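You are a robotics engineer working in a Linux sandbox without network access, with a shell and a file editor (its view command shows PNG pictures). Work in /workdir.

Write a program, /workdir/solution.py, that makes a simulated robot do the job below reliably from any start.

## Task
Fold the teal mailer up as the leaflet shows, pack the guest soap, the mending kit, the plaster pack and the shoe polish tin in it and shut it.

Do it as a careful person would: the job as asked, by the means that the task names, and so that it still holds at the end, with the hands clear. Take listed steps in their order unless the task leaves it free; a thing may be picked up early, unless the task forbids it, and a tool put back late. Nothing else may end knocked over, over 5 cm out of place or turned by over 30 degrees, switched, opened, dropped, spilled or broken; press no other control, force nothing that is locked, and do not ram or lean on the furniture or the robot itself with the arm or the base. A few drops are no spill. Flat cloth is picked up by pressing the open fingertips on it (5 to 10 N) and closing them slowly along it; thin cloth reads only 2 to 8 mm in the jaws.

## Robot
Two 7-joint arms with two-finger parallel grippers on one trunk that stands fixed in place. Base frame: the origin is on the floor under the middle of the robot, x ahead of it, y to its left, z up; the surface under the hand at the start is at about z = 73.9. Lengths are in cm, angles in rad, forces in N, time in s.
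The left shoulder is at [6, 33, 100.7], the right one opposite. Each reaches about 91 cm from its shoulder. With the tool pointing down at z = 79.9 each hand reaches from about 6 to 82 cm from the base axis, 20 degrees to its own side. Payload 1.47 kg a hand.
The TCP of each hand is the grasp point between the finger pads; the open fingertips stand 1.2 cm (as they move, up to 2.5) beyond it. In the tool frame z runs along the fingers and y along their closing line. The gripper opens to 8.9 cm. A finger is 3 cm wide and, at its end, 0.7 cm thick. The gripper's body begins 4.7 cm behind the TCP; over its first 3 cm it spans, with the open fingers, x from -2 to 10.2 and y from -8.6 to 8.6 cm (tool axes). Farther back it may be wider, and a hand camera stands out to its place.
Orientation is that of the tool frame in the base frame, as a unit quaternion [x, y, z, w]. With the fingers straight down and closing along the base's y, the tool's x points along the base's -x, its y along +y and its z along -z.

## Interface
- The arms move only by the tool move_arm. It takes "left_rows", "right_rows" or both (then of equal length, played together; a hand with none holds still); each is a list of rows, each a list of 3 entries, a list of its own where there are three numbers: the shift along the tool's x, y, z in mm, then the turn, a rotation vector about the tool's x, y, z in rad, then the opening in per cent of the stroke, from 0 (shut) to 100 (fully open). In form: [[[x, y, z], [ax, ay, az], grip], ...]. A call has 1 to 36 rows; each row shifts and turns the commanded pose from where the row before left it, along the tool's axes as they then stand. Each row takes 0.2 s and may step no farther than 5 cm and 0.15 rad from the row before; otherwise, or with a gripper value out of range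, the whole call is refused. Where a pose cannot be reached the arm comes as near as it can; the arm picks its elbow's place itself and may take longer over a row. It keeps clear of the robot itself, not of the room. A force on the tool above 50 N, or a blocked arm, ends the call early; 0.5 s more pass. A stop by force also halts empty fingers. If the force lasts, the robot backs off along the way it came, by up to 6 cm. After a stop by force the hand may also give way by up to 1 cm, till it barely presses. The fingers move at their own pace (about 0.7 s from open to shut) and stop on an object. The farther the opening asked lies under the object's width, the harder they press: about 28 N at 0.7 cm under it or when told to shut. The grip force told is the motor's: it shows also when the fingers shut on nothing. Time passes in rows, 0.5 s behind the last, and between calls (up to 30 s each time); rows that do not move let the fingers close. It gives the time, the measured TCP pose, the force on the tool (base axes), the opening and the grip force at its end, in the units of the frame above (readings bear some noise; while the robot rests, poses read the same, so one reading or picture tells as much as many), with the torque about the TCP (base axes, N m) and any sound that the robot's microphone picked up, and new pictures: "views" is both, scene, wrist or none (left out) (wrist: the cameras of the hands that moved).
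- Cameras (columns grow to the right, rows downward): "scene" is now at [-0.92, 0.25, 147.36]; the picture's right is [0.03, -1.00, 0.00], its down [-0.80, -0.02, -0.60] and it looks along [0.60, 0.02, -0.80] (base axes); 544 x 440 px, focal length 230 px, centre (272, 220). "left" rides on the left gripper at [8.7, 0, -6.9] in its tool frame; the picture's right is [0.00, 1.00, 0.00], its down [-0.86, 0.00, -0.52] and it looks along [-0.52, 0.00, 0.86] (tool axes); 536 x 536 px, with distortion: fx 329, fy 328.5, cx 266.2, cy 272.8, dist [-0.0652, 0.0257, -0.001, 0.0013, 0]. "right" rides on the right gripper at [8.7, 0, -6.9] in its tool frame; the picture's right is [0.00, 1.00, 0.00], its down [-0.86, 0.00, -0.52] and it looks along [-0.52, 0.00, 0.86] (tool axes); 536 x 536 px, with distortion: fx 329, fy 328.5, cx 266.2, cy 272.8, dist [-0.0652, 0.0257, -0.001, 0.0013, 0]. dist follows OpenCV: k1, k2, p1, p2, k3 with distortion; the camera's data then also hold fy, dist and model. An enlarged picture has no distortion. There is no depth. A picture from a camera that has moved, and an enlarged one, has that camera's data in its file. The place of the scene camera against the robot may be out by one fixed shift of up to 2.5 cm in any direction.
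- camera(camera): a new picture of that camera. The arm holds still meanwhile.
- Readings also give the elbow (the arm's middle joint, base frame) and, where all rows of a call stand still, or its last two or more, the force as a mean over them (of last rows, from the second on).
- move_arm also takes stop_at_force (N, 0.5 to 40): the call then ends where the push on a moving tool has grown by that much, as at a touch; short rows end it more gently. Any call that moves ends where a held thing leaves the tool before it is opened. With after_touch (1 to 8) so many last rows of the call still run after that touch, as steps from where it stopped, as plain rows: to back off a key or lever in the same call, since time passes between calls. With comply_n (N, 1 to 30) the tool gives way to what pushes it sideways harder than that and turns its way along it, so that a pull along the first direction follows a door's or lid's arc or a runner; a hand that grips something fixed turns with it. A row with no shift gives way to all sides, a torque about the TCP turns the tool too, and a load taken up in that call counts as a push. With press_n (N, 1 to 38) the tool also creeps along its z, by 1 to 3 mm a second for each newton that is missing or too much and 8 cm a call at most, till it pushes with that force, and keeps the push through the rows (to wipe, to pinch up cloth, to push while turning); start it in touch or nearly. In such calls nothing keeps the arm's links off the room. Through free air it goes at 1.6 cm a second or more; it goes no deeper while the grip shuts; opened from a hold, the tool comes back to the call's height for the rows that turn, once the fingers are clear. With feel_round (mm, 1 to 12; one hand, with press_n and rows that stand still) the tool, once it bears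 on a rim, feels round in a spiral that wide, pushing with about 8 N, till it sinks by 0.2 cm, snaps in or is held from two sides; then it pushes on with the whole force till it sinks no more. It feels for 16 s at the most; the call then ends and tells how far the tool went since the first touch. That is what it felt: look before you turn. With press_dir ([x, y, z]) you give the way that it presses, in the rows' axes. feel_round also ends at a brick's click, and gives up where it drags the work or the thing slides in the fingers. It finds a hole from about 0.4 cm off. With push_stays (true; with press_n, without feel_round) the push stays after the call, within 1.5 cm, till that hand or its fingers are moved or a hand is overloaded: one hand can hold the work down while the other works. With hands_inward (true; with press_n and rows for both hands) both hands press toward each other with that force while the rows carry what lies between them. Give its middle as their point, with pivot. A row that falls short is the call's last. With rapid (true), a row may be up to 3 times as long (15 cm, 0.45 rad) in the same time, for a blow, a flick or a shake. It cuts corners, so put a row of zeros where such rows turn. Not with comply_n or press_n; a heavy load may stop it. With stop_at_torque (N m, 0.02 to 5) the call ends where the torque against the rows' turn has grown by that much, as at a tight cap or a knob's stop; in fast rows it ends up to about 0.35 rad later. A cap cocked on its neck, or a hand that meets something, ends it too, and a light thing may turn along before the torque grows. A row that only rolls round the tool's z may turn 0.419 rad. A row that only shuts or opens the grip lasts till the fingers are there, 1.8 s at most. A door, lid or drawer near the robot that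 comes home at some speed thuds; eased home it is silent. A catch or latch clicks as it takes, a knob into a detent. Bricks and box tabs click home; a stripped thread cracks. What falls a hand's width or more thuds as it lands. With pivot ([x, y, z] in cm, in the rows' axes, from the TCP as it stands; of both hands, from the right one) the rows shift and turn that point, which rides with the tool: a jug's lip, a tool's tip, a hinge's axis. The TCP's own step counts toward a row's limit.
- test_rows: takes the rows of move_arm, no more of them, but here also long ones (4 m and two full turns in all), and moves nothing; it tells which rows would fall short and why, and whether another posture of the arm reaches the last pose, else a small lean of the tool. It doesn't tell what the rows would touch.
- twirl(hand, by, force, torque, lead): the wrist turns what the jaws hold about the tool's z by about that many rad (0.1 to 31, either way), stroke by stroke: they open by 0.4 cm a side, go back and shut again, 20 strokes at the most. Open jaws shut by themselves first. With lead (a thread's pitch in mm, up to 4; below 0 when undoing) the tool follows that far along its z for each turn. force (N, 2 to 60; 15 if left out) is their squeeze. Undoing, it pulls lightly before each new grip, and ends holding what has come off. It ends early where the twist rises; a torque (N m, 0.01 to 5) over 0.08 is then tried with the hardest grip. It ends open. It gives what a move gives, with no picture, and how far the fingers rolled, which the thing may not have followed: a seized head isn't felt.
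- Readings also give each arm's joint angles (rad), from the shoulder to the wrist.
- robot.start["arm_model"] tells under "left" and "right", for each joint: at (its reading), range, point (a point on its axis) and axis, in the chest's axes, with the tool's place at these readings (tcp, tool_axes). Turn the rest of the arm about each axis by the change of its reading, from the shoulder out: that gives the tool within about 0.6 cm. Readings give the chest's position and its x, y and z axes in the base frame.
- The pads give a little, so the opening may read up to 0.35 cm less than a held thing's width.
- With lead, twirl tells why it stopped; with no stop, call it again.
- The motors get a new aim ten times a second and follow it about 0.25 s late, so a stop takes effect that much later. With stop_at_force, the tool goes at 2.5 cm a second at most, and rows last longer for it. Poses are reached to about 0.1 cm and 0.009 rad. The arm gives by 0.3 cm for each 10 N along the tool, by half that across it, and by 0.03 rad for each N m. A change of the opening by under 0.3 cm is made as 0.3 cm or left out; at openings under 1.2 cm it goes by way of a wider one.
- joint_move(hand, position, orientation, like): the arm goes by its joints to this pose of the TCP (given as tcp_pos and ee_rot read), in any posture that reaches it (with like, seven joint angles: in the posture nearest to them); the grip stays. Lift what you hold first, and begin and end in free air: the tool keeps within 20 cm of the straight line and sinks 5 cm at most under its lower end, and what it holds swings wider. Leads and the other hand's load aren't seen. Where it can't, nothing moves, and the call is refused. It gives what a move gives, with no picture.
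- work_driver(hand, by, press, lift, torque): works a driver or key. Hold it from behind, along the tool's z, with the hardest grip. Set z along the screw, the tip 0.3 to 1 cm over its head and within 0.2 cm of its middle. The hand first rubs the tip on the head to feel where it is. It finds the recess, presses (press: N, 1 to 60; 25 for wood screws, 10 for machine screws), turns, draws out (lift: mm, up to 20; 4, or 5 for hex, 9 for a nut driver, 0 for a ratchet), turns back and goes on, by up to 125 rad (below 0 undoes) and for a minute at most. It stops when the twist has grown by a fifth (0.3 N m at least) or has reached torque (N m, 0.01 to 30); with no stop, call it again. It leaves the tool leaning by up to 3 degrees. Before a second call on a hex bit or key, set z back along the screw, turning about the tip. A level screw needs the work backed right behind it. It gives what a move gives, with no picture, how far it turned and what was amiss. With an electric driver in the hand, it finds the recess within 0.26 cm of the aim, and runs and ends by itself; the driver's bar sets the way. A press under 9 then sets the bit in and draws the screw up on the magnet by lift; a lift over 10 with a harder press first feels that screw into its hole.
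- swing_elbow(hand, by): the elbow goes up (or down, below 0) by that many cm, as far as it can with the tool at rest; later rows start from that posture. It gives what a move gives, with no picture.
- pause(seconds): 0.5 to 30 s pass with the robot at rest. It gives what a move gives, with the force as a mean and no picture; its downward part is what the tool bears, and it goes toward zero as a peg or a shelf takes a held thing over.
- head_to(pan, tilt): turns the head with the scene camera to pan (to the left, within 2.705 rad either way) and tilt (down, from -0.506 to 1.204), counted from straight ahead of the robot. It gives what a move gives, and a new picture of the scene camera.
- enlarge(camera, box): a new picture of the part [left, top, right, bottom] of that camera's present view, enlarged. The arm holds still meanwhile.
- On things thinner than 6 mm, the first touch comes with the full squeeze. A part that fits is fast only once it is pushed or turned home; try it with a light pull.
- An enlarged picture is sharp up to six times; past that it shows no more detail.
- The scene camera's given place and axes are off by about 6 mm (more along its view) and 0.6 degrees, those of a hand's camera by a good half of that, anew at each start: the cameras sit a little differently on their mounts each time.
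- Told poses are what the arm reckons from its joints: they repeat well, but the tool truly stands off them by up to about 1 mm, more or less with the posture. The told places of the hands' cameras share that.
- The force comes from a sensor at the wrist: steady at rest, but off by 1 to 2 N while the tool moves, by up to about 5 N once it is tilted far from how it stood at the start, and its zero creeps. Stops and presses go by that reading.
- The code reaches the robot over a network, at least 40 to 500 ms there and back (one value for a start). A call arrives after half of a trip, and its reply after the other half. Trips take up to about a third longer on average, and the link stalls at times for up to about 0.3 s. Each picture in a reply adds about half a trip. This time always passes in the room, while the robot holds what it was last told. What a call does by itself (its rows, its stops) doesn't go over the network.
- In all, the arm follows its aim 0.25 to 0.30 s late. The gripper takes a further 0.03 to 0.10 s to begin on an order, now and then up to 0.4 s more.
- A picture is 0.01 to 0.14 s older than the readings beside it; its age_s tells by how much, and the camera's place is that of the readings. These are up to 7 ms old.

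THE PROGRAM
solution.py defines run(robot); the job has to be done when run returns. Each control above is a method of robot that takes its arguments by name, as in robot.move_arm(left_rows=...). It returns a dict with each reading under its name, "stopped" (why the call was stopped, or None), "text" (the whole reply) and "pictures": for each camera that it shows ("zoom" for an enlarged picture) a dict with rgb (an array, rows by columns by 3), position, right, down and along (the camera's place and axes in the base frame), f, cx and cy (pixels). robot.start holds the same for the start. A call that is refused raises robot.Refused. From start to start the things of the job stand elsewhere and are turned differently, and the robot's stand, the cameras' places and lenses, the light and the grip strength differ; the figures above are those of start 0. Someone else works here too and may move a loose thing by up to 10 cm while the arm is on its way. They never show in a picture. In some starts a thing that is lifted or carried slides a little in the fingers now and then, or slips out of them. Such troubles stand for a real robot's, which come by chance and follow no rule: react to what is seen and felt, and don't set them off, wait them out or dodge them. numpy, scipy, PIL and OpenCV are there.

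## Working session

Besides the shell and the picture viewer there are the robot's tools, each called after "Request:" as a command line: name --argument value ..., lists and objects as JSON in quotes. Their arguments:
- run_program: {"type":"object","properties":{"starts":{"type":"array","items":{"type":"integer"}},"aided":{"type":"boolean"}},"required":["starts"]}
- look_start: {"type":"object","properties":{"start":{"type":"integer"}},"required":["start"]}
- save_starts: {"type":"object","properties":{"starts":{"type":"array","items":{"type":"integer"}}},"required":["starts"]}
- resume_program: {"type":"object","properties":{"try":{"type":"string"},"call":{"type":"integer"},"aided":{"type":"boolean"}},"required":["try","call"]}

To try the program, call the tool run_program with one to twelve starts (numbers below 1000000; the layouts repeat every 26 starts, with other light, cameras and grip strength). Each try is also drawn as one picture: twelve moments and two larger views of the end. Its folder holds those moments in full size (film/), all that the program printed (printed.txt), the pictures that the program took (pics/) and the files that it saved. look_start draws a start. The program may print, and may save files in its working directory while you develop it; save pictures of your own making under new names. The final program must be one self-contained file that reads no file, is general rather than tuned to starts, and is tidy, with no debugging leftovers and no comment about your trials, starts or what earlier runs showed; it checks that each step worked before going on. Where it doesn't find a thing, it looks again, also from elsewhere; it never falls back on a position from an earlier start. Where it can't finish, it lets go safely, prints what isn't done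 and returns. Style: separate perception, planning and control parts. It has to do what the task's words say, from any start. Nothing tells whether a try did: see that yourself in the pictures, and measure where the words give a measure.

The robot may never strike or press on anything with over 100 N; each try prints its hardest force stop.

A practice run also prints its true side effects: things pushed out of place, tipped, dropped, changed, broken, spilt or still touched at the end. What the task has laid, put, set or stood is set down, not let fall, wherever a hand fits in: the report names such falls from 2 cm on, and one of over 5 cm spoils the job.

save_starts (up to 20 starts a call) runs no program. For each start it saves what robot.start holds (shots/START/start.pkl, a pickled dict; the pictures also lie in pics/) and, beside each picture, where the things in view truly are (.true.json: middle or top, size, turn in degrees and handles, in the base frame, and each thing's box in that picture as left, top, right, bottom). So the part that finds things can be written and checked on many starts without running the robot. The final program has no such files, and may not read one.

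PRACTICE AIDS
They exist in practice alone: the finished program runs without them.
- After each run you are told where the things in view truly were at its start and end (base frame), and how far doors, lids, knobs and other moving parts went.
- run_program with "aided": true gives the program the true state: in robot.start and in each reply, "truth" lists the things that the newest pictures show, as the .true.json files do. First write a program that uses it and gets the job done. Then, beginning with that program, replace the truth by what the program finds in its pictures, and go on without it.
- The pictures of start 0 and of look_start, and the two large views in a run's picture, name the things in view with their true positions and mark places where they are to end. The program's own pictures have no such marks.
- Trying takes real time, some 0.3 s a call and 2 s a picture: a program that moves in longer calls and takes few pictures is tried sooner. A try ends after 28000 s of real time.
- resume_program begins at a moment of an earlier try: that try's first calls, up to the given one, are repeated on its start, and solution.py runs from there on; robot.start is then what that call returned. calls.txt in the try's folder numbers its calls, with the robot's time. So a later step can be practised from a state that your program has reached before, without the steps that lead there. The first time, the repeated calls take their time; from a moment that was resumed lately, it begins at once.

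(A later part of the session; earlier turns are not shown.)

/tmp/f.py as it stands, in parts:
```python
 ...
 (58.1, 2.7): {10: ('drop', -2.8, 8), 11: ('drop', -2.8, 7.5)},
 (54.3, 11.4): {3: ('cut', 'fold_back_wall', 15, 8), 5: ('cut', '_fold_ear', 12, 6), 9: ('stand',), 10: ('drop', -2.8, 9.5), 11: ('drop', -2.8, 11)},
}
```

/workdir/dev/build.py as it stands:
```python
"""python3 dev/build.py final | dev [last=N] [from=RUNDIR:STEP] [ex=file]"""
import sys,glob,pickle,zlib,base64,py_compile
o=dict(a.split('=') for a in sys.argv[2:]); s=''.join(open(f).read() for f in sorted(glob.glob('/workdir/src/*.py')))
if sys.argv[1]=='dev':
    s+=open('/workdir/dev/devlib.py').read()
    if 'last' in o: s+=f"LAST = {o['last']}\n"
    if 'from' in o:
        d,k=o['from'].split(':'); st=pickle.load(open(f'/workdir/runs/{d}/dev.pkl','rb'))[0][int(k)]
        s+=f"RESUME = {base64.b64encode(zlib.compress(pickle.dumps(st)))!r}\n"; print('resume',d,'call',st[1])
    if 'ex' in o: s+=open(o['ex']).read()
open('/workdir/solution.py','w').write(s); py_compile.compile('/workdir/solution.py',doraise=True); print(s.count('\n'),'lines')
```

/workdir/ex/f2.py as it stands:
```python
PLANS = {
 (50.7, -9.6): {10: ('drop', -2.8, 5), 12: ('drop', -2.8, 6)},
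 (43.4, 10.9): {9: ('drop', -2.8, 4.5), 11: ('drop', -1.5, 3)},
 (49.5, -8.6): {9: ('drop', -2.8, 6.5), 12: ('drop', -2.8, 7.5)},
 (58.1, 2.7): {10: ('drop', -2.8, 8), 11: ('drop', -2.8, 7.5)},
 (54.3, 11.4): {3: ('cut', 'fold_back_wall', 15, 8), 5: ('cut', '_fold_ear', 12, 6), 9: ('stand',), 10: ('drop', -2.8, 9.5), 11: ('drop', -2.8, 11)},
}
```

```bash
cd /workdir && sed -n 341,667p src/50_job.py
```

```text
    def _set_down(self, hand, *poses):
        self.arms.go(hand, *poses, pace=SLOW, stop_at_force=5, carrying=True)
        if not self.arms.holds(hand):
            raise Setback("the jaws have lost what they held")

    def _release(self, hand, opening):
        free = self.arms.pose[hand].opened(opening)
        self.arms.go(hand, free, free, free.backed(2), pace=STEADY)
        if hand == self.loaded_hand:
            self.loaded_hand = None
        self.arms.go(hand, free.backed(9))

    # ---- Folding ----

    def fold_front_wall(self):
        arms, site = self.arms, self.mailer.site
        pusher = LEFT if site.yaw < -15 else RIGHT
        hold, under = floor_hold(site, -pusher), front_push(site, pusher, -12)
        way_down = [under.shifted(site.direction(u, 0, z)) for u, z in ((-1, 13), (-3.5, 6), (-3, 0))]
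        arms.go_by_joints(pusher, way_down[0], ELBOW_FORWARD)
        arms.together({-pusher: [hold.shifted(UP * 6)] * 3 + [hold], pusher: way_down})
        arms.press(-pusher, 30)
        self._confirm_place()
        arms.go(pusher, under, *(front_push(site, pusher, angle) for angle in range(0, 151, 10)), pace=STEADY)
        arms.go(pusher, front_push(site, pusher, 158), front_push(site, pusher, 166), pace=SLOW)
        arms.go(pusher, *(front_push(site, pusher, angle) for angle in range(145, 69, -15)), pace=2)
        self._note(FRONT_STATES[0])
        arms.ease_off(-pusher)
        arms.together({pusher: [site.on(pusher).pose((-11, 6, 12), (-5, -5, 0))],
                       -pusher: [site.on(-pusher).pose((2, 8, 12), (0, 20, 0))]})
        self.rest()
        self.look(states=FRONT_STATES)
        if self.mailer.folds["front"] < 50:
            raise Setback("the front wall has not stayed up")
        self._note(FRONT_STATES[0])
        self.look()

    def fold_back_wall(self):
        """One hand tilts the blank up by its front wall; the other takes a wing and swings the lid over."""
        arms, bench = self.arms, self.bench
        holder = RIGHT if self.mailer.site.yaw > 10 else LEFT
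        self._take(holder, front_grip, 4)
        hand, start, raised = -holder, self.mailer.site, held_up(bench, -holder, 0)
        halfway = Mailer(Site((start.origin + raised.site.origin) / 2, start.yaw + wrap(bench.yaw - start.yaw) / 2),
                         {"front": 75, "floor": 18})
        self.loaded_hand, self.mailer = holder, replace(self.mailer, site=bench)
        arms.together({holder: [front_grip(halfway, holder), front_grip(raised, holder)],
                       hand: [raised.site.on(hand).pose((10, 26, -3), (10, 40, 0)), wing_grip(raised, hand).opened(5).backed(8)]},
                      carrying=True)
        self._pinch(hand, wing_grip(raised, hand), 5, 8)
        states = [held_up(bench, hand, angle) for angle in (*range(10, 161, 10), 140)]
        states += [Mailer(bench, {"front": 78, "back": back, "lid": lid}) for back, lid in ((115, -20), (90, -8), (72, -13))]
        arms.together({holder: [front_grip(state, holder) for state in states],
                       hand: [wing_grip(state, hand) for state in states]}, pace=2, carrying=True)
        self.loaded_hand, self.mailer = None, states[-1]
        self._unpinch(hand, 5)
        self._unpinch(holder)
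        self.look("back", hand=hand)
        if self.mailer.folds["back"] < 40:
            raise Setback("the back wall has not stayed up")
        self.rest()
        self.look()

    def fold_ears(self, hand):
        self._seat()
        self._take(-hand, front_grip, 4)
        self._note({"front": 84})
        self.arms.go(-hand, front_grip(self.mailer, -hand))
        for ear in EARS:
            self._fold_ear(hand, ear)
        self._note({"front": 80})
        self._unpinch(-hand)
        self.look("back", hand=hand)
        self.rest()
        view = self.look()
        if min(flap_angle(view, self.mailer, (ear, hand)) for ear in EARS) < 50:
            raise Setback("an ear has not stayed folded in")

    def _fold_ear(self, hand, ear):
        """Folds an ear right over, from where it springs back to square."""
        arms, away = self.arms, self.mailer.site.on(hand).direction
        arms.go(hand, ear_push(self.mailer, hand, ear, -10, 1.3).shifted(away(0, 9, 8)))
        if ear == "back ear":
            self.look("back", hand=hand)
        push = partial(ear_push, self.mailer, hand, ear)
        arms.go(hand, push(-10, 1.3).shifted(away(0, 4, 1)), push(-10, 1.3))
        arms.go(hand, *map(push, (*range(-10, 171, 15), 177)), pace=STEADY)
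        arms.go(hand, *map(push, (150, 120, 90, 70)), pace=2)
        self._note({(ear, hand): 88})
        arms.go(hand, arms.pose[hand].shifted(away(0, 6, 4)))

    def _raise_side(self, hand):
        """The other hand, which holds the mailer, rolls it a little, so that a fingertip fits under the side flap."""
        arms, mailer, site = self.arms, self.mailer, self.mailer.site.on(hand)
        hold, under = arms.pose[-hand], under_side(site, hand)
        arms.together({hand: [under.shifted(site.direction(0, 4, 6)), under.shifted(site.direction(0, 3, 0))],
                       -hand: [hold.turned(site.point(0, -9.6, 0), site.direction(hand, 0, 0), 7)]})
        arms.go(hand, under, side_push(mailer, hand, 12, 0), pace=STEADY)
        arms.together({hand: [side_push(mailer, hand, 25)], -hand: [hold]}, pace=SLOW)
        arms.go(hand, *(side_push(mailer, hand, angle) for angle in range(30, 91, 10)), pace=STEADY)
        arms.go(hand, *(top_push(mailer, hand, angle) for angle in (0, 20, 40, 55)),
                *(side_roll(mailer, hand, *roll) for roll in ROLLS[:2]), pace=SLOW)
        self._note(side_folds(hand, 50, 65))

    def _roll_side(self, hand):
        """Raises the side wall and rolls its inner half over the ears."""
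        arms, mailer, over = self.arms, self.mailer, partial(over_side_wall, self.mailer.site, hand)
        half_rolled = mailer.folds.get(("top", hand), 0) + mailer.folds.get(("inner", hand), 0) > 50
        if half_rolled:
            arms.go(hand, side_lift(mailer, hand, 75).backed(6), side_lift(mailer, hand, 48).backed(4))
            self._approach(hand, *(side_lift(mailer, hand, angle) for angle in range(48, 91, 7)))
        else:
            self._raise_side(hand)
        arms.go(hand, *(side_roll(mailer, hand, *roll) for roll in ROLLS[4 if half_rolled else 2:]), pace=SLOW)
        arms.go(hand, over(8.55, 3.2, 2.4), over(8.3, 1.4, 2.9), pace=0.4)

    def _click_home(self, hand, depth):
        """Squeezes the rolled wall, draws it outward as the jaws ease, so that its tabs find their slots, and presses it."""
        arms, over = self.arms, partial(over_side_wall, self.mailer.site, hand)
        arms.go(hand, over(8.75, 1.5, 2.0), over(9.25, 1.8, 1.0), *[over(9.27, 1.8)] * 3, pace=0.12)
        if not arms.holds(hand):
            raise Setback("the side wall has not rolled over")
        arms.go(hand, over(9.5, 1.8), *[over(9.85, 1.6, 1.5)] * 5, over(9.85, 0.9, 1.5), over(9.3, 0.9, 1.5), pace=0.1)
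        arms.go(hand, *[over(9.4, 1.3, 2.2)] * 2, over(9.4, 8, 2.2), over(9.05, 8), over(9.05, 7.2))
        arms.go(hand, over(9.05, depth), pace=0.3)
        arms.go(hand, over(9.05, 9), pace=STEADY)
        return "click" in arms.heard

    def lock_side(self, hand):
        """The other hand holds its own side meanwhile: the locked wall, or else the two ears, drawn down."""
        if hand not in self.locked:
            self._seat()
            if self.locked:
                self._take(-hand, side_grip, 3, 9)
            else:
                self._hold_walls_up(hand)
            for depth in (5.3, 5.0):
                self._roll_side(hand)
                if self._click_home(hand, depth):
                    break
            else:
                raise Setback("the side wall did not click home")
            self.arms.heard = ""
            self.locked.add(hand)
            self._note({"front": 90, "back": 90, **side_folds(hand, 90, 180)})
            self._unpinch(-hand)
            self.arms.together({side: [self.mailer.site.on(side).pose((-5, 20, 17), (-4, 0, -165))] for side in HAND})
        self.rest()
        self.look("lid")

    def _draw_ears(self, hand):
        """The arm gives under the walls' spring, so the draw goes by where the hand is measured to be.

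        Too little leaves the ears in the side wall's way, and too much brings the front wall under it.
        """
        grip = self.arms.pose[hand]
        for draw in np.arange(1.0, 2.05, 0.2):
            self.arms.go(hand, grip.shifted(-UP * draw), pace=0.25)
            if grip.tip[2] - self.arms.measured(hand).tip[2] > 0.72:
                break
        self.arms.go(hand, grip.shifted(-UP * 0.95), pace=0.25)

    def _hold_walls_up(self, hand):
        """This hand lifts the back wall by a wing till the other can take both ears."""
        arms = self.arms
        arms.go(hand, self.mailer.site.on(hand).pose((8, 26, 16), (0, 50, 0), 5))
        self._take(hand, wing_grip, 5, 6, ("back",))
        sagging = self.mailer.folds
        arms.go(hand, *(wing_grip(self.mailer.refolded({"back": back}), hand) for back in (70, 85)), pace=STEADY)
        self._note({"front": 79, "back": 80, "lid": -7})
        self._take(-hand, ears_grip, 4, 9)
        self._note(sagging)
        self._unpinch(hand, 4)
        arms.go(hand, *(self.mailer.site.on(hand).pose((1, 27, 16), (0, 35, heading)) for heading in (-60, -125)))
        self._draw_ears(-hand)

    def fold_tuck_and_wings(self, hand):
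        arms = self.arms
        self._seat()
        self._take(-hand, front_grip, 4)
        arms.go(hand, self.mailer.site.on(hand).pose((2, 26, 22), (0, 40, 60)))
        self._take(hand, tuck_grip, 6, 9, ("lid", "tuck"))
        self._note({"lid": -12})
        angles = np.linspace(self.mailer.folds.get("tuck", 0), 112, 9)
        arms.go(hand, *(tuck_grip(self.mailer.refolded({"tuck": angle}), hand) for angle in angles), pace=SLOW)
        arms.go(hand, *(tuck_grip(self.mailer.refolded({"tuck": angle}), hand) for angle in (95, 75, 56)), pace=STEADY)
        self._note({"tuck": 56})
        self._unpinch(-hand)
        arms.go(-hand, self.mailer.site.on(-hand).pose((-7, 22, 12), (0, 10, 0)))
        self._fold_wing(-hand)
        self._pinch(-hand, tuck_grip(self.mailer, -hand), 2.5, 9)
        self._unpinch(hand, 2, 9)
        self._fold_wing(hand)
        self._unpinch(-hand, 2, 9)
        arms.together({side: [self.mailer.site.on(side).pose((2, 26, 22), (0, 40, 60))] for side in HAND})
        self.rest()
        if self._wing_is_out("lid", "tuck"):
            raise Setback("a wing has not stayed folded in")

    def _wing_is_out(self, *creases):
        view = self.look(*creases)
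        return wing_sticks_out(view, self.mailer)

    def _fold_wing(self, hand):
        """Folds a wing in and squeezes it flat on the lid, so that it springs back no further than square.

        A single finger gives way when it is pushed on its back, so the shut jaws break the crease first.
        """
        arms, away = self.arms, self.mailer.site.on(hand).direction
        bend, push = (partial(wing_push, self.mailer, hand, opening) for opening in (0.0, 5.0))
        arms.go(hand, *(bend(0, 1.5).shifted(away(0, v, z)) for v, z in ((10, 6), (4, 0), (0, 0))))
        arms.go(hand, *map(bend, (*range(0, 141, 14), 110, 85, 60)), push(60), pace=SLOW)
        arms.go(hand, *map(push, range(75, 166, 15)), *[wing_squeeze(self.mailer, hand)] * 3, pace=SLOW)
        squeezed = arms.measured(hand).width
        arms.go(hand, *map(push, (150, 120, 90, 70)), pace=STEADY)
        arms.go(hand, arms.pose[hand].shifted(away(0, 6, 4)))
        if not 0.5 < squeezed < 1.3:
            raise Setback("a wing has not folded in")
        self._note({("wing", hand): 88})

    # ---- Packing and shutting ----

    def pack(self, good):
        if good in self.packed:
            return
        arms, slot = self.arms, free_slot(self.places[good], self.packed.values())
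        choose = partial(packing_grip, obstacles=self._obstacles(good), slot=slot)
        if choose(good, self.places[good]) is None:
            self._set_aside(good, yard(self.mailer.site))
        grip, _ = self._pick(good, choose)
        hand, held, site = grip.hand, arms.pose[grip.hand], self.mailer.site
        down = slot_pose(site, good, slot, hand).opened(held.width)
        self._confirm_place()
        arms.go(hand, *way_in(site, hand, held, down), pace=2.5, carrying=True)
        self._set_down(hand, down.backed(2.5), down.shifted(UP * 1.9), down.shifted(-UP * 0.2))
        if arms.pose[hand].tip[2] - down.tip[2] > 3.5:
            arms.go(hand, *way_in(site, hand, held, down)[::-1], pace=2.5, carrying=True)
            raise Setback(f"the {good.name} does not go into the mailer")
        self.packed[good] = slot_spot(good, slot)
        self._release(hand, grip.span + 0.7)
        arms.go(hand, *(pose.opened(grip.span) for pose in way_in(site, hand, held, down)[:2:-1]))
        self._withdraw(hand)
        self.rest()

    def _settle_inside(self, good):
        """A good that has fallen into the mailer may lie where the tuck, a wing or another good has to go."""
        for drags_left in (3, 2, 1, 0):
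            cells = self._look_inside()
            if not len(cells):
                raise Setback(f"the {good.name} is not to be seen")
            way = way_to_slot(good, cells, self.packed.values())
            if np.linalg.norm(way) < 0.5 or not drags_left:
                break
            self._drag(cells.mean(axis=0), way)
        self.packed[good] = vec(*cells.mean(axis=0), CARD)

    def _look_inside(self):
        self.look()
        over = top_view(self.mailer.site, LEFT)
        self.arms.go(LEFT, beside(over, self.mailer.site, LEFT), over)
        view = self.eyes.wrist(LEFT)
        self._withdraw(LEFT)
        self.rest()
        return stray_in(view, self.mailer.site, self.packed)

    def _drag(self, spot, way):
        """The fingertips draw a good over the mailer's floor while the other hand holds the front wall."""
        arms, hand = self.arms, LEFT if spot[1] > 0 else RIGHT
        self._take(-hand, leaning_front_grip, 3)
        start, end = drag_poses(self.mailer.site, hand, spot, way)
        arms.go(hand, beside(start.backed(8), self.mailer.site, hand), start.backed(8), start.backed(5.5))
        if arms.go(hand, start.backed(-0.8), pace=0.2, stop_at_force=4):
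            sunk = UP * (arms.pose[hand].tip[2] - start.tip[2] - 0.15)
            arms.go(hand, start.shifted(sunk), end.shifted(sunk), pace=0.15, stop_at_force=15)
        arms.go(hand, arms.pose[hand].backed(7), pace=STEADY)
        self._withdraw(hand)
        self._unpinch(-hand)
        self.rest()

    def shut(self):
        hand = LEFT if self.bench.yaw > 1 else RIGHT
        if self._lid_angle(hand) < 62:
            if self._wing_is_out():
                self.rest()
                self.fold_tuck_and_wings(LEFT)
            self._swing_lid(hand)
            if self._lid_angle(hand) < 62:
                raise Setback("the tuck has not gone in")
        self._press_lid(hand)
        if self._lid_angle(hand) < 78:
            raise Setback("the lid has not stayed shut")
        self.rest()
        if self._wing_is_out():
            raise Setback("a wing is caught outside")

    def _lid_angle(self, hand):
        self.arms.together({hand: [side_view(self.mailer.site, hand)], -hand: [rest_pose(-hand, self.bench)]})
        self.look(hand=hand, states=LID_STATES)
        return self.mailer.folds["lid"]

    def _swing_lid(self, hand):
        """The open jaws bend the tuck in and take the lid down, while the other hand backs the mailer."""
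        arms, start = self.arms, self.mailer.folds["lid"] - 2
        if start < 3:
            self._seat()
        site, away = self.mailer.site, self.mailer.site.on(-hand).direction
        stop, first = back_stop(self.mailer, -hand), lid_push(site, hand, start, 50, 3.6)
        arms.together({-hand: [stop.shifted(away(2, 14, 7)), stop.shifted(away(1.5, 0, 0))],
                       hand: [first.shifted(away(0, -14, 6)), first.shifted(UP * 3)]})
        self._confirm_place()
        arms.together({-hand: [stop], hand: [first]}, pace=STEADY)
        self._approach(hand, *(lid_push(site, hand, max(lid, start), *tuck) for lid, *tuck in LID_SWING), newtons=22)
        arms.go(hand, *(lid_press(site, hand, *stage) for stage in LID_LANDING), pace=0.25, stop_at_force=15)
        self._note({"lid": 75, "tuck": 100})
        self._unpinch(hand, 7.5, 6)
        arms.go(-hand, stop.shifted(away(2, 2, 0)), stop.shifted(away(2, 12, 8)))

    def _press_lid(self, hand):
        """Presses the lid home at its front and feels that it is level with the walls."""
        above = self.mailer.site.on(hand).pose((-3.2, 0, 12.5), (0, 0, 90))
        self.arms.go(hand, above.shifted(UP * 3), above)
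        self._confirm_place()
        self.arms.go(hand, above.shifted(-UP * 6.7), pace=0.2, stop_at_force=13)
        height = self.mailer.site.local(self.arms.measured(hand).tip)[2]
        self.arms.go(hand, above.shifted(UP * 3), pace=STEADY)
        if height > 6.9:
            raise Setback("something holds the lid up")
```

```bash
cd /workdir && cat dev/t_inbox2.py && python3 dev/t_inbox2.py 057
```

```text
exec(open('/workdir/dev/pics.py').read())
tiles=[]
for run in sorted(glob.glob(f'/workdir/runs/{sys.argv[1]}*')):
    d,metas,files=run_views(run.split('/')[-1]); last=None
    for m,f in zip(metas,files):
        if m['where'] and m['camera']=='left' and m['where'][-1].startswith(('_views_of_table:1461','_look_inside')):
            v=meta_view(m,f); tm=truth_mailer(m); site=unplain(m['mailer']).site; pl=Plan(site.point(0,0,2),10,.1); g=GOODS[m['step']-9]
            pos={k:site.local(vec(*t['centre'])) for k in GOODS for t in [truth_thing(m,k.name)] if t and abs(t['centre'][1]-site.origin[1])<12}
            key=str(np.round(pos.get(g,0)*2))
            if key==last: continue
            last=key; packed={k:p for k,p in pos.items() if k!=g}; c=stray_in(v,site,packed)
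            print(run[-2:],m['call'],g.name[:4],pos.get(g),*((c.min(0).round(1),c.max(0).round(1),way_to_slot(g,c,packed.values())[:2].round(1)) if len(c) else ()))
            im=pl.picture(v); im=np.uint8(255*(im/255.)**.5); ij=np.round((np.array([site.point(*x,2) for x in c[::7]]).reshape(-1,3)-pl.middle+10)/.1).astype(int); im[ij[:,0],ij[:,1]]=(255,0,0)
            tiles.append(im[::-1,::-1][30:-30])
sheet(tiles,6)
59 292 mend [-3.    5.37  1.2 ] [-4.9  2.2] [0.2 8.5] [ 0.3 -1.3]
59 314 mend [-2.21  3.84  1.2 ] [-4.9  0.7] [0.2 7.1] [0.3 0.2]
59 348 shoe [-2.73 -6.16  1.2 ]
59 398 shoe [-2.8  -6.15  1.2 ]
60 268 gues [-2.51  5.02  1.17] [-4.8  2.3] [-0.4  8.1] [ 0.2 -0.8]
60 308 gues [-3.23  4.37  1.17] [-4.8  1.7] [-1.2  7.4] [ 0.9 -0.2]
62 279 gues [-3.64  5.63  3.15] [-4.9  3.7] [-2.2  8.5] [ 1.9 -2.2]
62 356 gues [-3.64  6.28  3.15] [-4.9  4.2] [-2.3  8.5] [ 2.  -2.7]
62 401 gues [-3.84  6.79  3.15] [-4.9  4.8] [-2.5  8.5] [ 2.2 -3.3]
62 451 shoe [-2.71 -3.04  1.25] [-4.9 -2.7] [-0.7 -0.6] [ 0.9 -1.7]
64 311 mend [-3.25  7.56  3.36] [-4.9  6.4] [-0.6  8.5] [ 0.4 -3.5]
64 354 mend [-3.23  7.61  3.36] [-4.9  6.5] [-0.6  8.5] [ 0.4 -3.5]
64 376 plas [-3.57 -2.6   1.16] [-4.9 -3.1] [-1.7  0.8] [ 1.3 -1.5]
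```

```bash
cd /workdir && python3 - <<'E'
import re
s=open('ex/f2.py').read()
s=s.replace("3: ('cut', 'fold_back_wall', 15, 8), ","")
open('ex/f2.py','w').write(s)
E
cat ex/faults.py ex/f2.py > /tmp/f.py; python3 dev/build.py dev ex=/tmp/f.py; cat dev/ed.py; cat dev/t
```

```text
2161 lines
import glob
def sub(old, new, count=1):
    hits=[f for f in sorted(glob.glob('/workdir/src/*.py')) if old in open(f).read()]
    n=sum(open(f).read().count(old) for f in hits)
    assert n>=1 and (count is None or n==count), (n, old[:70])
    for f in hits: s=open(f).read(); open(f,'w').write(s.replace(old,new))
def redef(name, new):
    """replace a whole def (function or method)"""
    import re
    for f in sorted(glob.glob('/workdir/src/*.py')):
        s=open(f).read(); m=re.search(r'^( *)def '+name+r'\(',s,re.M)
        if not m: continue
        e=re.compile(r'\n+(?= {0,%d}\S)|\n*\Z'%len(m[1])).search(s,m.end())
        open(f,'w').write(s[:m.start()]+new.strip('\n')+s[e.start():] if new else s[:m.start()]+s[e.end():]); return
    raise KeyError(name)
#!/bin/bash
# dev/t RUN steps [field] : compact trace
/workdir/dev/tr.sh "$@" | sed -E 's/ s[0-9]+ (move|join|fit)/ /; s/ t[0-9]+ / /; s/F-?[01],-?[01],-?[01]w/w/g; s/:1([0-9]{3})/:\1/; s/ [lr](BE|FE|OUT|IN|TOP)=(8[7-9]|9[0-2])//g; s/ [lr]w0.00//g; s/the commanded.*//' | cut -c1-170
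```

Request:
run_program --starts '[85,86,88,90,92]' --aided true

```text
start 85: the program ran to its end; ended at 1024 s after 439 calls; force stops 0; side effects: gp mending was dropped, not set down; gp polish was dropped, not set down; mending kit was let fall 9 cm into its place; shoe polish tin was let fall 8 cm into its place; picture: runs/058_start85/film.png
truly, at the start (base frame, cm): teal mailer middle [50.7, -9.6, 74.0], turned -90.0 degrees; guest soap middle [47.6, 25.0, 74.8], turned 42.0 degrees; teal mailer inside top [51.1, -9.6, 74.2], turned -90.0 degrees; mending kit middle [58.0, 16.9, 74.7], turned 170.0 degrees; plaster pack middle [48.4, -39.7, 74.7], turned -169.0 degrees; shoe polish tin middle [61.1, -34.3, 74.7], turned 23.0 degrees; teal mailer right front ear middle [42.3, -21.2, 74.0], turned to -0.0 degrees (shut 90.0, open 0.0); teal mailer right outer wall middle [50.6, -22.3, 74.0], turned to -0.0 degrees (shut 90.0, open 0.0); teal mailer right wall top middle [50.6, -25.6, 74.0], turned to 0.0 degrees (shut 90.0, open 0.0); teal mailer left front ear middle [42.4, 2.0, 74.0], turned to -0.0 degrees (shut 90.0, open 0.0); teal mailer front wall middle [42.2, -9.6, 74.0], turned to 0.0 degrees (shut 90.0, open 0.0); teal mailer right inner wall middle [50.6, -29.0, 74.0], turned to 0.0 degrees (shut 90.0, open 0.0); teal mailer left wall top middle [50.7, 6.4, 74.0], turned to 0.0 degrees (shut 90.0, open 0.0); teal mailer left outer wall middle [50.7, 3.0, 74.0], turned to -0.0 degrees (shut 90.0, open 0.0); teal mailer left inner wall middle [50.7, 9.8, 74.0], turned to 0.0 degrees (shut 90.0, open 0.0); teal mailer right back ear middle [58.9, -21.3, 74.0], turned to 0.0 degrees (shut 90.0, open 0.0)
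truly, at the end (base frame, cm): teal mailer middle [51.6, -0.6, 74.0], turned -93.0 degrees; guest soap middle [54.8, 3.5, 75.1], turned -95.0 degrees; teal mailer inside top [52.0, -0.6, 74.2], turned -93.0 degrees; mending kit middle [49.9, 3.6, 75.0], turned 85.0 degrees; plaster pack middle [54.1, -4.8, 75.0], turned -93.0 degrees; shoe polish tin middle [48.9, -5.5, 75.0], turned 38.0 degrees; teal mailer right wall top middle [51.1, -9.9, 80.1], turned to 92.8 degrees (shut 90.0, open 0.0); teal mailer left wall top middle [52.1, 8.7, 80.1], turned to 92.0 degrees (shut 90.0, open 0.0); teal mailer right outer wall middle [51.1, -10.2, 77.1], turned to 89.6 degrees (shut 90.0, open 0.0); teal mailer right front ear middle [48.1, -9.7, 77.0], turned to 89.5 degrees (shut 90.0, open 0.0); teal mailer right inner wall middle [51.2, -9.5, 77.1], turned to 86.6 degrees (shut 90.0, open 0.0); teal mailer right lid wing middle [51.3, -8.9, 77.7], turned to 92.4 degrees (shut 90.0, open 0.0); teal mailer left outer wall middle [52.1, 9.0, 77.1], turned to 89.6 degrees (shut 90.0, open 0.0); teal mailer left front ear middle [49.0, 8.8, 77.0], turned to 89.5 degrees (shut 90.0, open 0.0); teal mailer left inner wall middle [52.0, 8.3, 77.1], turned to 87.3 degrees (shut 90.0, open 0.0); teal mailer left lid wing middle [52.1, 7.8, 77.7], turned to 91.7 degrees (shut 90.0, open 0.0)
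truly, parts that move: teal mailer right front ear turns from 90 (shut) to 0 (open) degrees: -0 at the start, -26.3 to 172 on the way, 89.5 at the end; teal mailer right outer wall turns from 90 (shut) to 0 (open) degrees: -0 at the start, -0 to 90.4 on the way, 89.6 at the end; teal mailer right wall top turns from 90 (shut) to 0 (open) degrees: 0 at the start, 0 to 98.2 on the way, 92.8 at the end; teal mailer left front ear turns from 90 (shut) to 0 (open) degrees: -0 at the start, -26.3 to 172 on the way, 89.5 at the end; teal mailer front wall turns from 90 (shut) to 0 (open) degrees: 0 at the start, 0 to 146.6 on the way, 89.4 at the end; teal mailer right inner wall turns from 90 (shut) to 0 (open) degrees: 0 at the start, 0 to 108 on the way, 86.6 at the end; teal mailer left wall top turns from 90 (shut) to 0 (open) degrees: 0 at the start, 0 to 98.3 on the way, 92 at the end; teal mailer left outer wall turns from 90 (shut) to 0 (open) degrees: -0 at the start, -0 to 90.4 on the way, 89.6 at the end
FAULT 10 ('drop', -2.8, 5) call 269
Setback: fault
FAULT 12 ('drop', -2.8, 6) call 343
Setback: fault
finished

start 86: the program ran to its end; ended at 933 s after 429 calls; force stops 0; side effects: gp plasters was dropped, not set down; plaster pack was let fall 9 cm into its place; picture: runs/058_start86/film.png
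truly, at the start (base frame, cm): teal mailer middle [43.4, 10.9, 74.4], turned -81.0 degrees; guest soap middle [56.5, 38.1, 75.2], turned 114.0 degrees; teal mailer inside top [43.7, 11.0, 74.6], turned -81.0 degrees; mending kit middle [64.5, 49.6, 75.1], turned 153.0 degrees; plaster pack middle [57.8, -6.3, 75.1], turned -96.0 degrees; shoe polish tin middle [52.4, -21.8, 75.1], turned 168.0 degrees; teal mailer left inner wall middle [40.3, 30.0, 74.4], turned to 0.0 degrees (shut 90.0, open 0.0); teal mailer right wall top middle [45.9, -4.9, 74.4], turned to 0.0 degrees (shut 90.0, open 0.0); teal mailer right inner wall middle [46.4, -8.2, 74.4], turned to 0.0 degrees (shut 90.0, open 0.0); teal mailer right outer wall middle [45.4, -1.6, 74.4], turned to -0.0 degrees (shut 90.0, open 0.0); teal mailer left wall top middle [40.8, 26.8, 74.4], turned to 0.0 degrees (shut 90.0, open 0.0); teal mailer left back ear middle [49.7, 23.7, 74.4], turned to 0.0 degrees (shut 90.0, open 0.0); teal mailer right front ear middle [37.0, -1.9, 74.4], turned to -0.0 degrees (shut 90.0, open 0.0); teal mailer right back ear middle [53.4, 0.8, 74.4], turned to 0.0 degrees (shut 90.0, open 0.0); teal mailer left outer wall middle [41.3, 23.4, 74.4], turned to -0.0 degrees (shut 90.0, open 0.0); teal mailer left lid wing middle [58.2, 24.2, 74.4], turned to 0.0 degrees (shut 90.0, open 0.0)
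truly, at the end (base frame, cm): teal mailer middle [49.0, 0.3, 74.4], turned -84.0 degrees; guest soap middle [51.3, 4.7, 75.5], turned 95.0 degrees; teal mailer inside top [49.4, 0.3, 74.6], turned -84.0 degrees; mending kit middle [46.3, 3.9, 75.4], turned 96.0 degrees; plaster pack middle [47.4, -4.1, 75.4], turned 101.0 degrees; teal mailer left wall top middle [48.0, 9.5, 80.5], turned to 91.7 degrees (shut 90.0, open 0.0); teal mailer right wall top middle [50.0, -8.9, 80.5], turned to 92.8 degrees (shut 90.0, open 0.0); teal mailer left outer wall middle [47.9, 9.8, 77.5], turned to 89.6 degrees (shut 90.0, open 0.0); teal mailer right outer wall middle [50.1, -9.2, 77.5], turned to 89.6 degrees (shut 90.0, open 0.0); teal mailer left inner wall middle [48.0, 9.1, 77.5], turned to 87.6 degrees (shut 90.0, open 0.0); teal mailer right front ear middle [47.0, -9.2, 77.4], turned to 89.5 degrees (shut 90.0, open 0.0); teal mailer left lid wing middle [48.2, 8.7, 78.1], turned to 91.2 degrees (shut 90.0, open 0.0); teal mailer left front ear middle [44.9, 9.2, 77.4], turned to 89.5 degrees (shut 90.0, open 0.0); teal mailer right inner wall middle [50.0, -8.5, 77.5], turned to 86.5 degrees (shut 90.0, open 0.0); teal mailer right lid wing middle [50.1, -8.0, 78.1], turned to 91.0 degrees (shut 90.0, open 0.0)
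truly, parts that move: teal mailer left inner wall turns from 90 (shut) to 0 (open) degrees: 0 at the start, 0 to 107.9 on the way, 87.6 at the end; teal mailer right wall top turns from 90 (shut) to 0 (open) degrees: 0 at the start, 0 to 98.3 on the way, 92.8 at the end; teal mailer right inner wall turns from 90 (shut) to 0 (open) degrees: 0 at the start, 0 to 109.5 on the way, 86.5 at the end; teal mailer right outer wall turns from 90 (shut) to 0 (open) degrees: -0 at the start, -0 to 90.5 on the way, 89.6 at the end; teal mailer left wall top turns from 90 (shut) to 0 (open) degrees: 0 at the start, 0 to 98 on the way, 91.7 at the end; teal mailer left back ear turns from 90 (shut) to 0 (open) degrees: 0 at the start, -1 to 166 on the way, 89.5 at the end; teal mailer right front ear turns from 90 (shut) to 0 (open) degrees: -0 at the start, -33.2 to 169.3 on the way, 89.5 at the end; teal mailer right back ear turns from 90 (shut) to 0 (open) degrees: 0 at the start, -1 to 164.3 on the way, 89.5 at the end
FAULT 9 ('drop', -2.8, 4.5) call 253
Setback: stopped in row 12 (left hand): the held thing left the tool; the commanded pose is now the measured one
Setback: stopped in row 27 (left hand): the held thing left the tool; the commanded pose is now the measured one
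FAULT 11 ('drop', -1.5, 3) call 336
Setback: fault
finished

start 88: the program ran to its end; ended at 910 s after 394 calls; force stops 0; side effects: gp soap was dropped, not set down; gp polish was dropped, not set down; guest soap was let fall 9 cm into its place; shoe polish tin was let fall 9 cm into its place; picture: runs/058_start88/film.png
truly, at the start (base frame, cm): teal mailer middle [49.5, -8.6, 74.2], turned -107.0 degrees; guest soap middle [57.7, 30.6, 75.0], turned 98.0 degrees; teal mailer inside top [49.9, -8.7, 74.4], turned -107.0 degrees; mending kit middle [71.8, 25.8, 74.9], turned -139.0 degrees; plaster pack middle [45.6, -37.4, 74.9], turned -53.0 degrees; shoe polish tin middle [54.2, -45.2, 74.9], turned 38.0 degrees; teal mailer left front ear middle [45.0, 5.0, 74.2], turned to -0.0 degrees (shut 90.0, open 0.0); teal mailer left wall top middle [54.3, 6.7, 74.2], turned to 0.0 degrees (shut 90.0, open 0.0); teal mailer left outer wall middle [53.3, 3.5, 74.2], turned to -0.0 degrees (shut 90.0, open 0.0); teal mailer left inner wall middle [55.2, 9.9, 74.2], turned to 0.0 degrees (shut 90.0, open 0.0); teal mailer front wall middle [41.5, -6.1, 74.2], turned to 0.0 degrees (shut 90.0, open 0.0); teal mailer left back ear middle [60.9, 0.1, 74.2], turned to 0.0 degrees (shut 90.0, open 0.0); teal mailer right wall top middle [44.8, -23.9, 74.2], turned to 0.0 degrees (shut 90.0, open 0.0); teal mailer right inner wall middle [43.8, -27.1, 74.2], turned to 0.0 degrees (shut 90.0, open 0.0); teal mailer right outer wall middle [45.8, -20.7, 74.2], turned to -0.0 degrees (shut 90.0, open 0.0); teal mailer right front ear middle [38.1, -17.2, 74.2], turned to -0.0 degrees (shut 90.0, open 0.0)
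truly, at the end (base frame, cm): teal mailer middle [51.7, -0.5, 74.2], turned -90.0 degrees; guest soap middle [49.8, 3.7, 75.3], turned 92.0 degrees; teal mailer inside top [52.1, -0.5, 74.4], turned -90.0 degrees; mending kit middle [54.6, 3.3, 75.2], turned -92.0 degrees; plaster pack middle [54.5, -4.5, 75.2], turned 91.0 degrees; shoe polish tin middle [50.1, -4.9, 75.2], turned -61.0 degrees; teal mailer right wall top middle [51.7, -9.7, 80.3], turned to 89.6 degrees (shut 90.0, open 0.0); teal mailer left wall top middle [51.8, 8.8, 80.3], turned to 92.0 degrees (shut 90.0, open 0.0); teal mailer right outer wall middle [51.7, -10.1, 77.3], turned to 89.5 degrees (shut 90.0, open 0.0); teal mailer right front ear middle [48.7, -9.7, 77.2], turned to 89.5 degrees (shut 90.0, open 0.0); teal mailer right inner wall middle [51.7, -9.4, 77.3], turned to 89.7 degrees (shut 90.0, open 0.0); teal mailer right lid wing middle [51.8, -8.9, 77.8], turned to 91.4 degrees (shut 90.0, open 0.0); teal mailer left outer wall middle [51.8, 9.1, 77.3], turned to 89.6 degrees (shut 90.0, open 0.0); teal mailer left front ear middle [48.7, 8.8, 77.2], turned to 89.5 degrees (shut 90.0, open 0.0); teal mailer left inner wall middle [51.8, 8.4, 77.3], turned to 87.4 degrees (shut 90.0, open 0.0); teal mailer left lid wing middle [51.9, 7.9, 77.9], turned to 91.5 degrees (shut 90.0, open 0.0)
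truly, parts that move: teal mailer left front ear turns from 90 (shut) to 0 (open) degrees: -0 at the start, -27 to 171.9 on the way, 89.5 at the end; teal mailer left wall top turns from 90 (shut) to 0 (open) degrees: 0 at the start, 0 to 98 on the way, 92 at the end; teal mailer left outer wall turns from 90 (shut) to 0 (open) degrees: -0 at the start, -0 to 90.4 on the way, 89.6 at the end; teal mailer left inner wall turns from 90 (shut) to 0 (open) degrees: 0 at the start, 0 to 108.4 on the way, 87.4 at the end; teal mailer front wall turns from 90 (shut) to 0 (open) degrees: 0 at the start, 0 to 146.9 on the way, 89.3 at the end; teal mailer left back ear turns from 90 (shut) to 0 (open) degrees: 0 at the start, -1 to 164.1 on the way, 89.5 at the end; teal mailer right wall top turns from 90 (shut) to 0 (open) degrees: 0 at the start, 0 to 98.4 on the way, 89.6 at the end; teal mailer right inner wall turns from 90 (shut) to 0 (open) degrees: 0 at the start, 0 to 109.2 on the way, 89.7 at the end
FAULT 9 ('drop', -2.8, 6.5) call 245
Setback: fault
FAULT 12 ('drop', -2.8, 7.5) call 337
Setback: fault
finished

start 90: the program ran to its end; ended at 962 s after 462 calls; force stops 0; side effects: gp mending was dropped, not set down; gp plasters was dropped, not set down; mending kit was let fall 7 cm into its place; plaster pack was let fall 8 cm into its place; picture: runs/058_start90/film.png
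truly, at the start (base frame, cm): teal mailer middle [58.1, 2.8, 74.5], turned -101.0 degrees; guest soap middle [50.7, 27.1, 75.3], turned -25.0 degrees; teal mailer inside top [58.5, 2.7, 74.7], turned -101.0 degrees; mending kit middle [63.1, 29.6, 75.2], turned 6.0 degrees; shoe polish tin middle [71.5, -27.1, 75.2], turned 129.0 degrees; teal mailer left front ear middle [52.2, 15.8, 74.5], turned to -0.0 degrees (shut 90.0, open 0.0); teal mailer front wall middle [49.8, 4.4, 74.5], turned to 0.0 degrees (shut 90.0, open 0.0); teal mailer left outer wall middle [60.5, 15.2, 74.5], turned to -0.0 degrees (shut 90.0, open 0.0); teal mailer left wall top middle [61.2, 18.5, 74.5], turned to 0.0 degrees (shut 90.0, open 0.0); teal mailer left inner wall middle [61.9, 21.8, 74.5], turned to 0.0 degrees (shut 90.0, open 0.0); teal mailer right front ear middle [47.7, -7.0, 74.5], turned to -0.0 degrees (shut 90.0, open 0.0); teal mailer left back ear middle [68.5, 12.6, 74.5], turned to 0.0 degrees (shut 90.0, open 0.0); teal mailer back wall middle [66.4, 1.1, 74.5], turned to -0.0 degrees (shut 90.0, open 0.0); teal mailer right outer wall middle [55.6, -9.6, 74.5], turned to -0.0 degrees (shut 90.0, open 0.0); teal mailer right inner wall middle [54.3, -16.2, 74.5], turned to 0.0 degrees (shut 90.0, open 0.0); teal mailer right wall top middle [54.9, -12.9, 74.5], turned to 0.0 degrees (shut 90.0, open 0.0)
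truly, at the end (base frame, cm): teal mailer middle [51.8, 0.1, 74.5], turned -88.0 degrees; guest soap middle [54.2, 4.5, 75.6], turned -88.0 degrees; teal mailer inside top [52.2, 0.1, 74.7], turned -88.0 degrees; mending kit middle [49.3, 4.2, 75.5], turned 91.0 degrees; plaster pack middle [49.5, -4.1, 75.5], turned 87.0 degrees; teal mailer left wall top middle [51.5, 9.4, 80.6], turned to 92.1 degrees (shut 90.0, open 0.0); teal mailer right wall top middle [52.1, -9.2, 80.6], turned to 92.8 degrees (shut 90.0, open 0.0); teal mailer left outer wall middle [51.5, 9.7, 77.6], turned to 89.6 degrees (shut 90.0, open 0.0); teal mailer right outer wall middle [52.2, -9.5, 77.6], turned to 89.6 degrees (shut 90.0, open 0.0); teal mailer right front ear middle [49.1, -9.3, 77.4], turned to 89.5 degrees (shut 90.0, open 0.0); teal mailer left front ear middle [48.4, 9.3, 77.4], turned to 89.5 degrees (shut 90.0, open 0.0); teal mailer left inner wall middle [51.5, 9.0, 77.6], turned to 87.3 degrees (shut 90.0, open 0.0); teal mailer left lid wing middle [51.6, 8.5, 78.1], turned to 90.4 degrees (shut 90.0, open 0.0); teal mailer right inner wall middle [52.1, -8.8, 77.6], turned to 86.6 degrees (shut 90.0, open 0.0); teal mailer right lid wing middle [52.2, -8.3, 78.1], turned to 89.6 degrees (shut 90.0, open 0.0)
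truly, parts that move: teal mailer left front ear turns from 90 (shut) to 0 (open) degrees: -0 at the start, -27.6 to 171.5 on the way, 89.5 at the end; teal mailer front wall turns from 90 (shut) to 0 (open) degrees: 0 at the start, 0 to 147.1 on the way, 89.3 at the end; teal mailer left outer wall turns from 90 (shut) to 0 (open) degrees: -0 at the start, -0 to 90.4 on the way, 89.6 at the end; teal mailer left wall top turns from 90 (shut) to 0 (open) degrees: 0 at the start, 0 to 98.5 on the way, 92.1 at the end; teal mailer left inner wall turns from 90 (shut) to 0 (open) degrees: 0 at the start, 0 to 109.6 on the way, 87.3 at the end; teal mailer right front ear turns from 90 (shut) to 0 (open) degrees: -0 at the start, -27.6 to 172 on the way, 89.5 at the end; teal mailer left back ear turns from 90 (shut) to 0 (open) degrees: 0 at the start, -1.1 to 167.6 on the way, 89.5 at the end; teal mailer back wall turns from 90 (shut) to 0 (open) degrees: -0 at the start, -0 to 91.3 on the way, 91.1 at the end
FAULT 10 ('drop', -2.8, 8) call 270
Setback: fault
FAULT 11 ('drop', -2.8, 7.5) call 349
Setback: fault
finished

start 92: the program ran to its end; ended at 953 s after 456 calls; force stops 0; side effects: gp plasters was dropped, not set down; plaster pack was let fall 9 cm into its place; picture: runs/058_start92/film.png
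truly, at the start (base frame, cm): teal mailer middle [54.3, 11.4, 74.2], turned -110.0 degrees; guest soap middle [73.2, 31.2, 74.9], turned 35.0 degrees; teal mailer inside top [54.7, 11.3, 74.3], turned -110.0 degrees; mending kit middle [54.6, 44.6, 74.9], turned 15.0 degrees; plaster pack middle [52.2, -26.8, 74.9], turned 42.0 degrees; shoe polish tin middle [60.2, -14.2, 74.9], turned -165.0 degrees; teal mailer right back ear middle [58.0, -2.4, 74.2], turned to 0.0 degrees (shut 90.0, open 0.0); teal mailer right lid wing middle [66.3, -4.4, 74.2], turned to 0.0 degrees (shut 90.0, open 0.0); teal mailer right inner wall middle [47.6, -6.7, 74.2], turned to 0.0 degrees (shut 90.0, open 0.0); teal mailer right wall top middle [48.7, -3.6, 74.2], turned to 0.0 degrees (shut 90.0, open 0.0); teal mailer right outer wall middle [49.9, -0.4, 74.2], turned to -0.0 degrees (shut 90.0, open 0.0); teal mailer left front ear middle [50.5, 25.2, 74.2], turned to -0.0 degrees (shut 90.0, open 0.0); teal mailer front wall middle [46.4, 14.3, 74.2], turned to 0.0 degrees (shut 90.0, open 0.0); teal mailer lid middle [70.0, 5.6, 74.2], turned to -0.0 degrees (shut 90.0, open 0.0); teal mailer back wall middle [62.2, 8.5, 74.2], turned to -0.0 degrees (shut 90.0, open 0.0); teal mailer right front ear middle [42.5, 3.4, 74.2], turned to -0.0 degrees (shut 90.0, open 0.0)
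truly, at the end (base frame, cm): 
truly, parts that move: teal mailer right back ear turns from 90 (shut) to 0 (open) degrees: 0 at the start, -0.9 to 163.4 on the way, 89.5 at the end; teal mailer right lid wing turns from 90 (shut) to 0 (open) degrees: 0 at the start, -5 to 172 on the way, 91 at the end; teal mailer right inner wall turns from 90 (shut) to 0 (open) degrees: 0 at the start, 0 to 107.9 on the way, 86.4 at the end; teal mailer right wall top turns from 90 (shut) to 0 (open) degrees: 0 at the start, 0 to 98.5 on the way, 92.9 at the end; teal mailer right outer wall turns from 90 (shut) to 0 (open) degrees: -0 at the start, -0 to 90.4 on the way, 89.6 at the end; teal mailer left front ear turns from 90 (shut) to 0 (open) degrees: -0 at the start, -29 to 167.9 on the way, 89.5 at the end; teal mailer front wall turns from 90 (shut) to 0 (open) degrees: 0 at the start, 0 to 147.8 on the way, 89.6 at the end; teal mailer lid turns from 90 (shut) to 0 (open) degrees: -0 at the start, -29.9 to 0.8 on the way, -14.5 at the end
FAULT 5 ('cut', '_fold_ear', 12, 6) call 125
Setback: fault
FAULT 9 ('stand',) call 276
Setback: a pose is out of reach
FAULT 10 ('drop', -2.8, 9.5) call 306
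Setback: fault
FAULT 11 ('drop', -2.8, 11) call 344
Setback: fault
Setback: the plaster pack is not to be seen
Setback: the plaster pack is not to be seen
Setback: the plaster pack is not to be seen
Setback: the plaster pack is not to be seen
GAVE UP 11 packing the plaster pack
```

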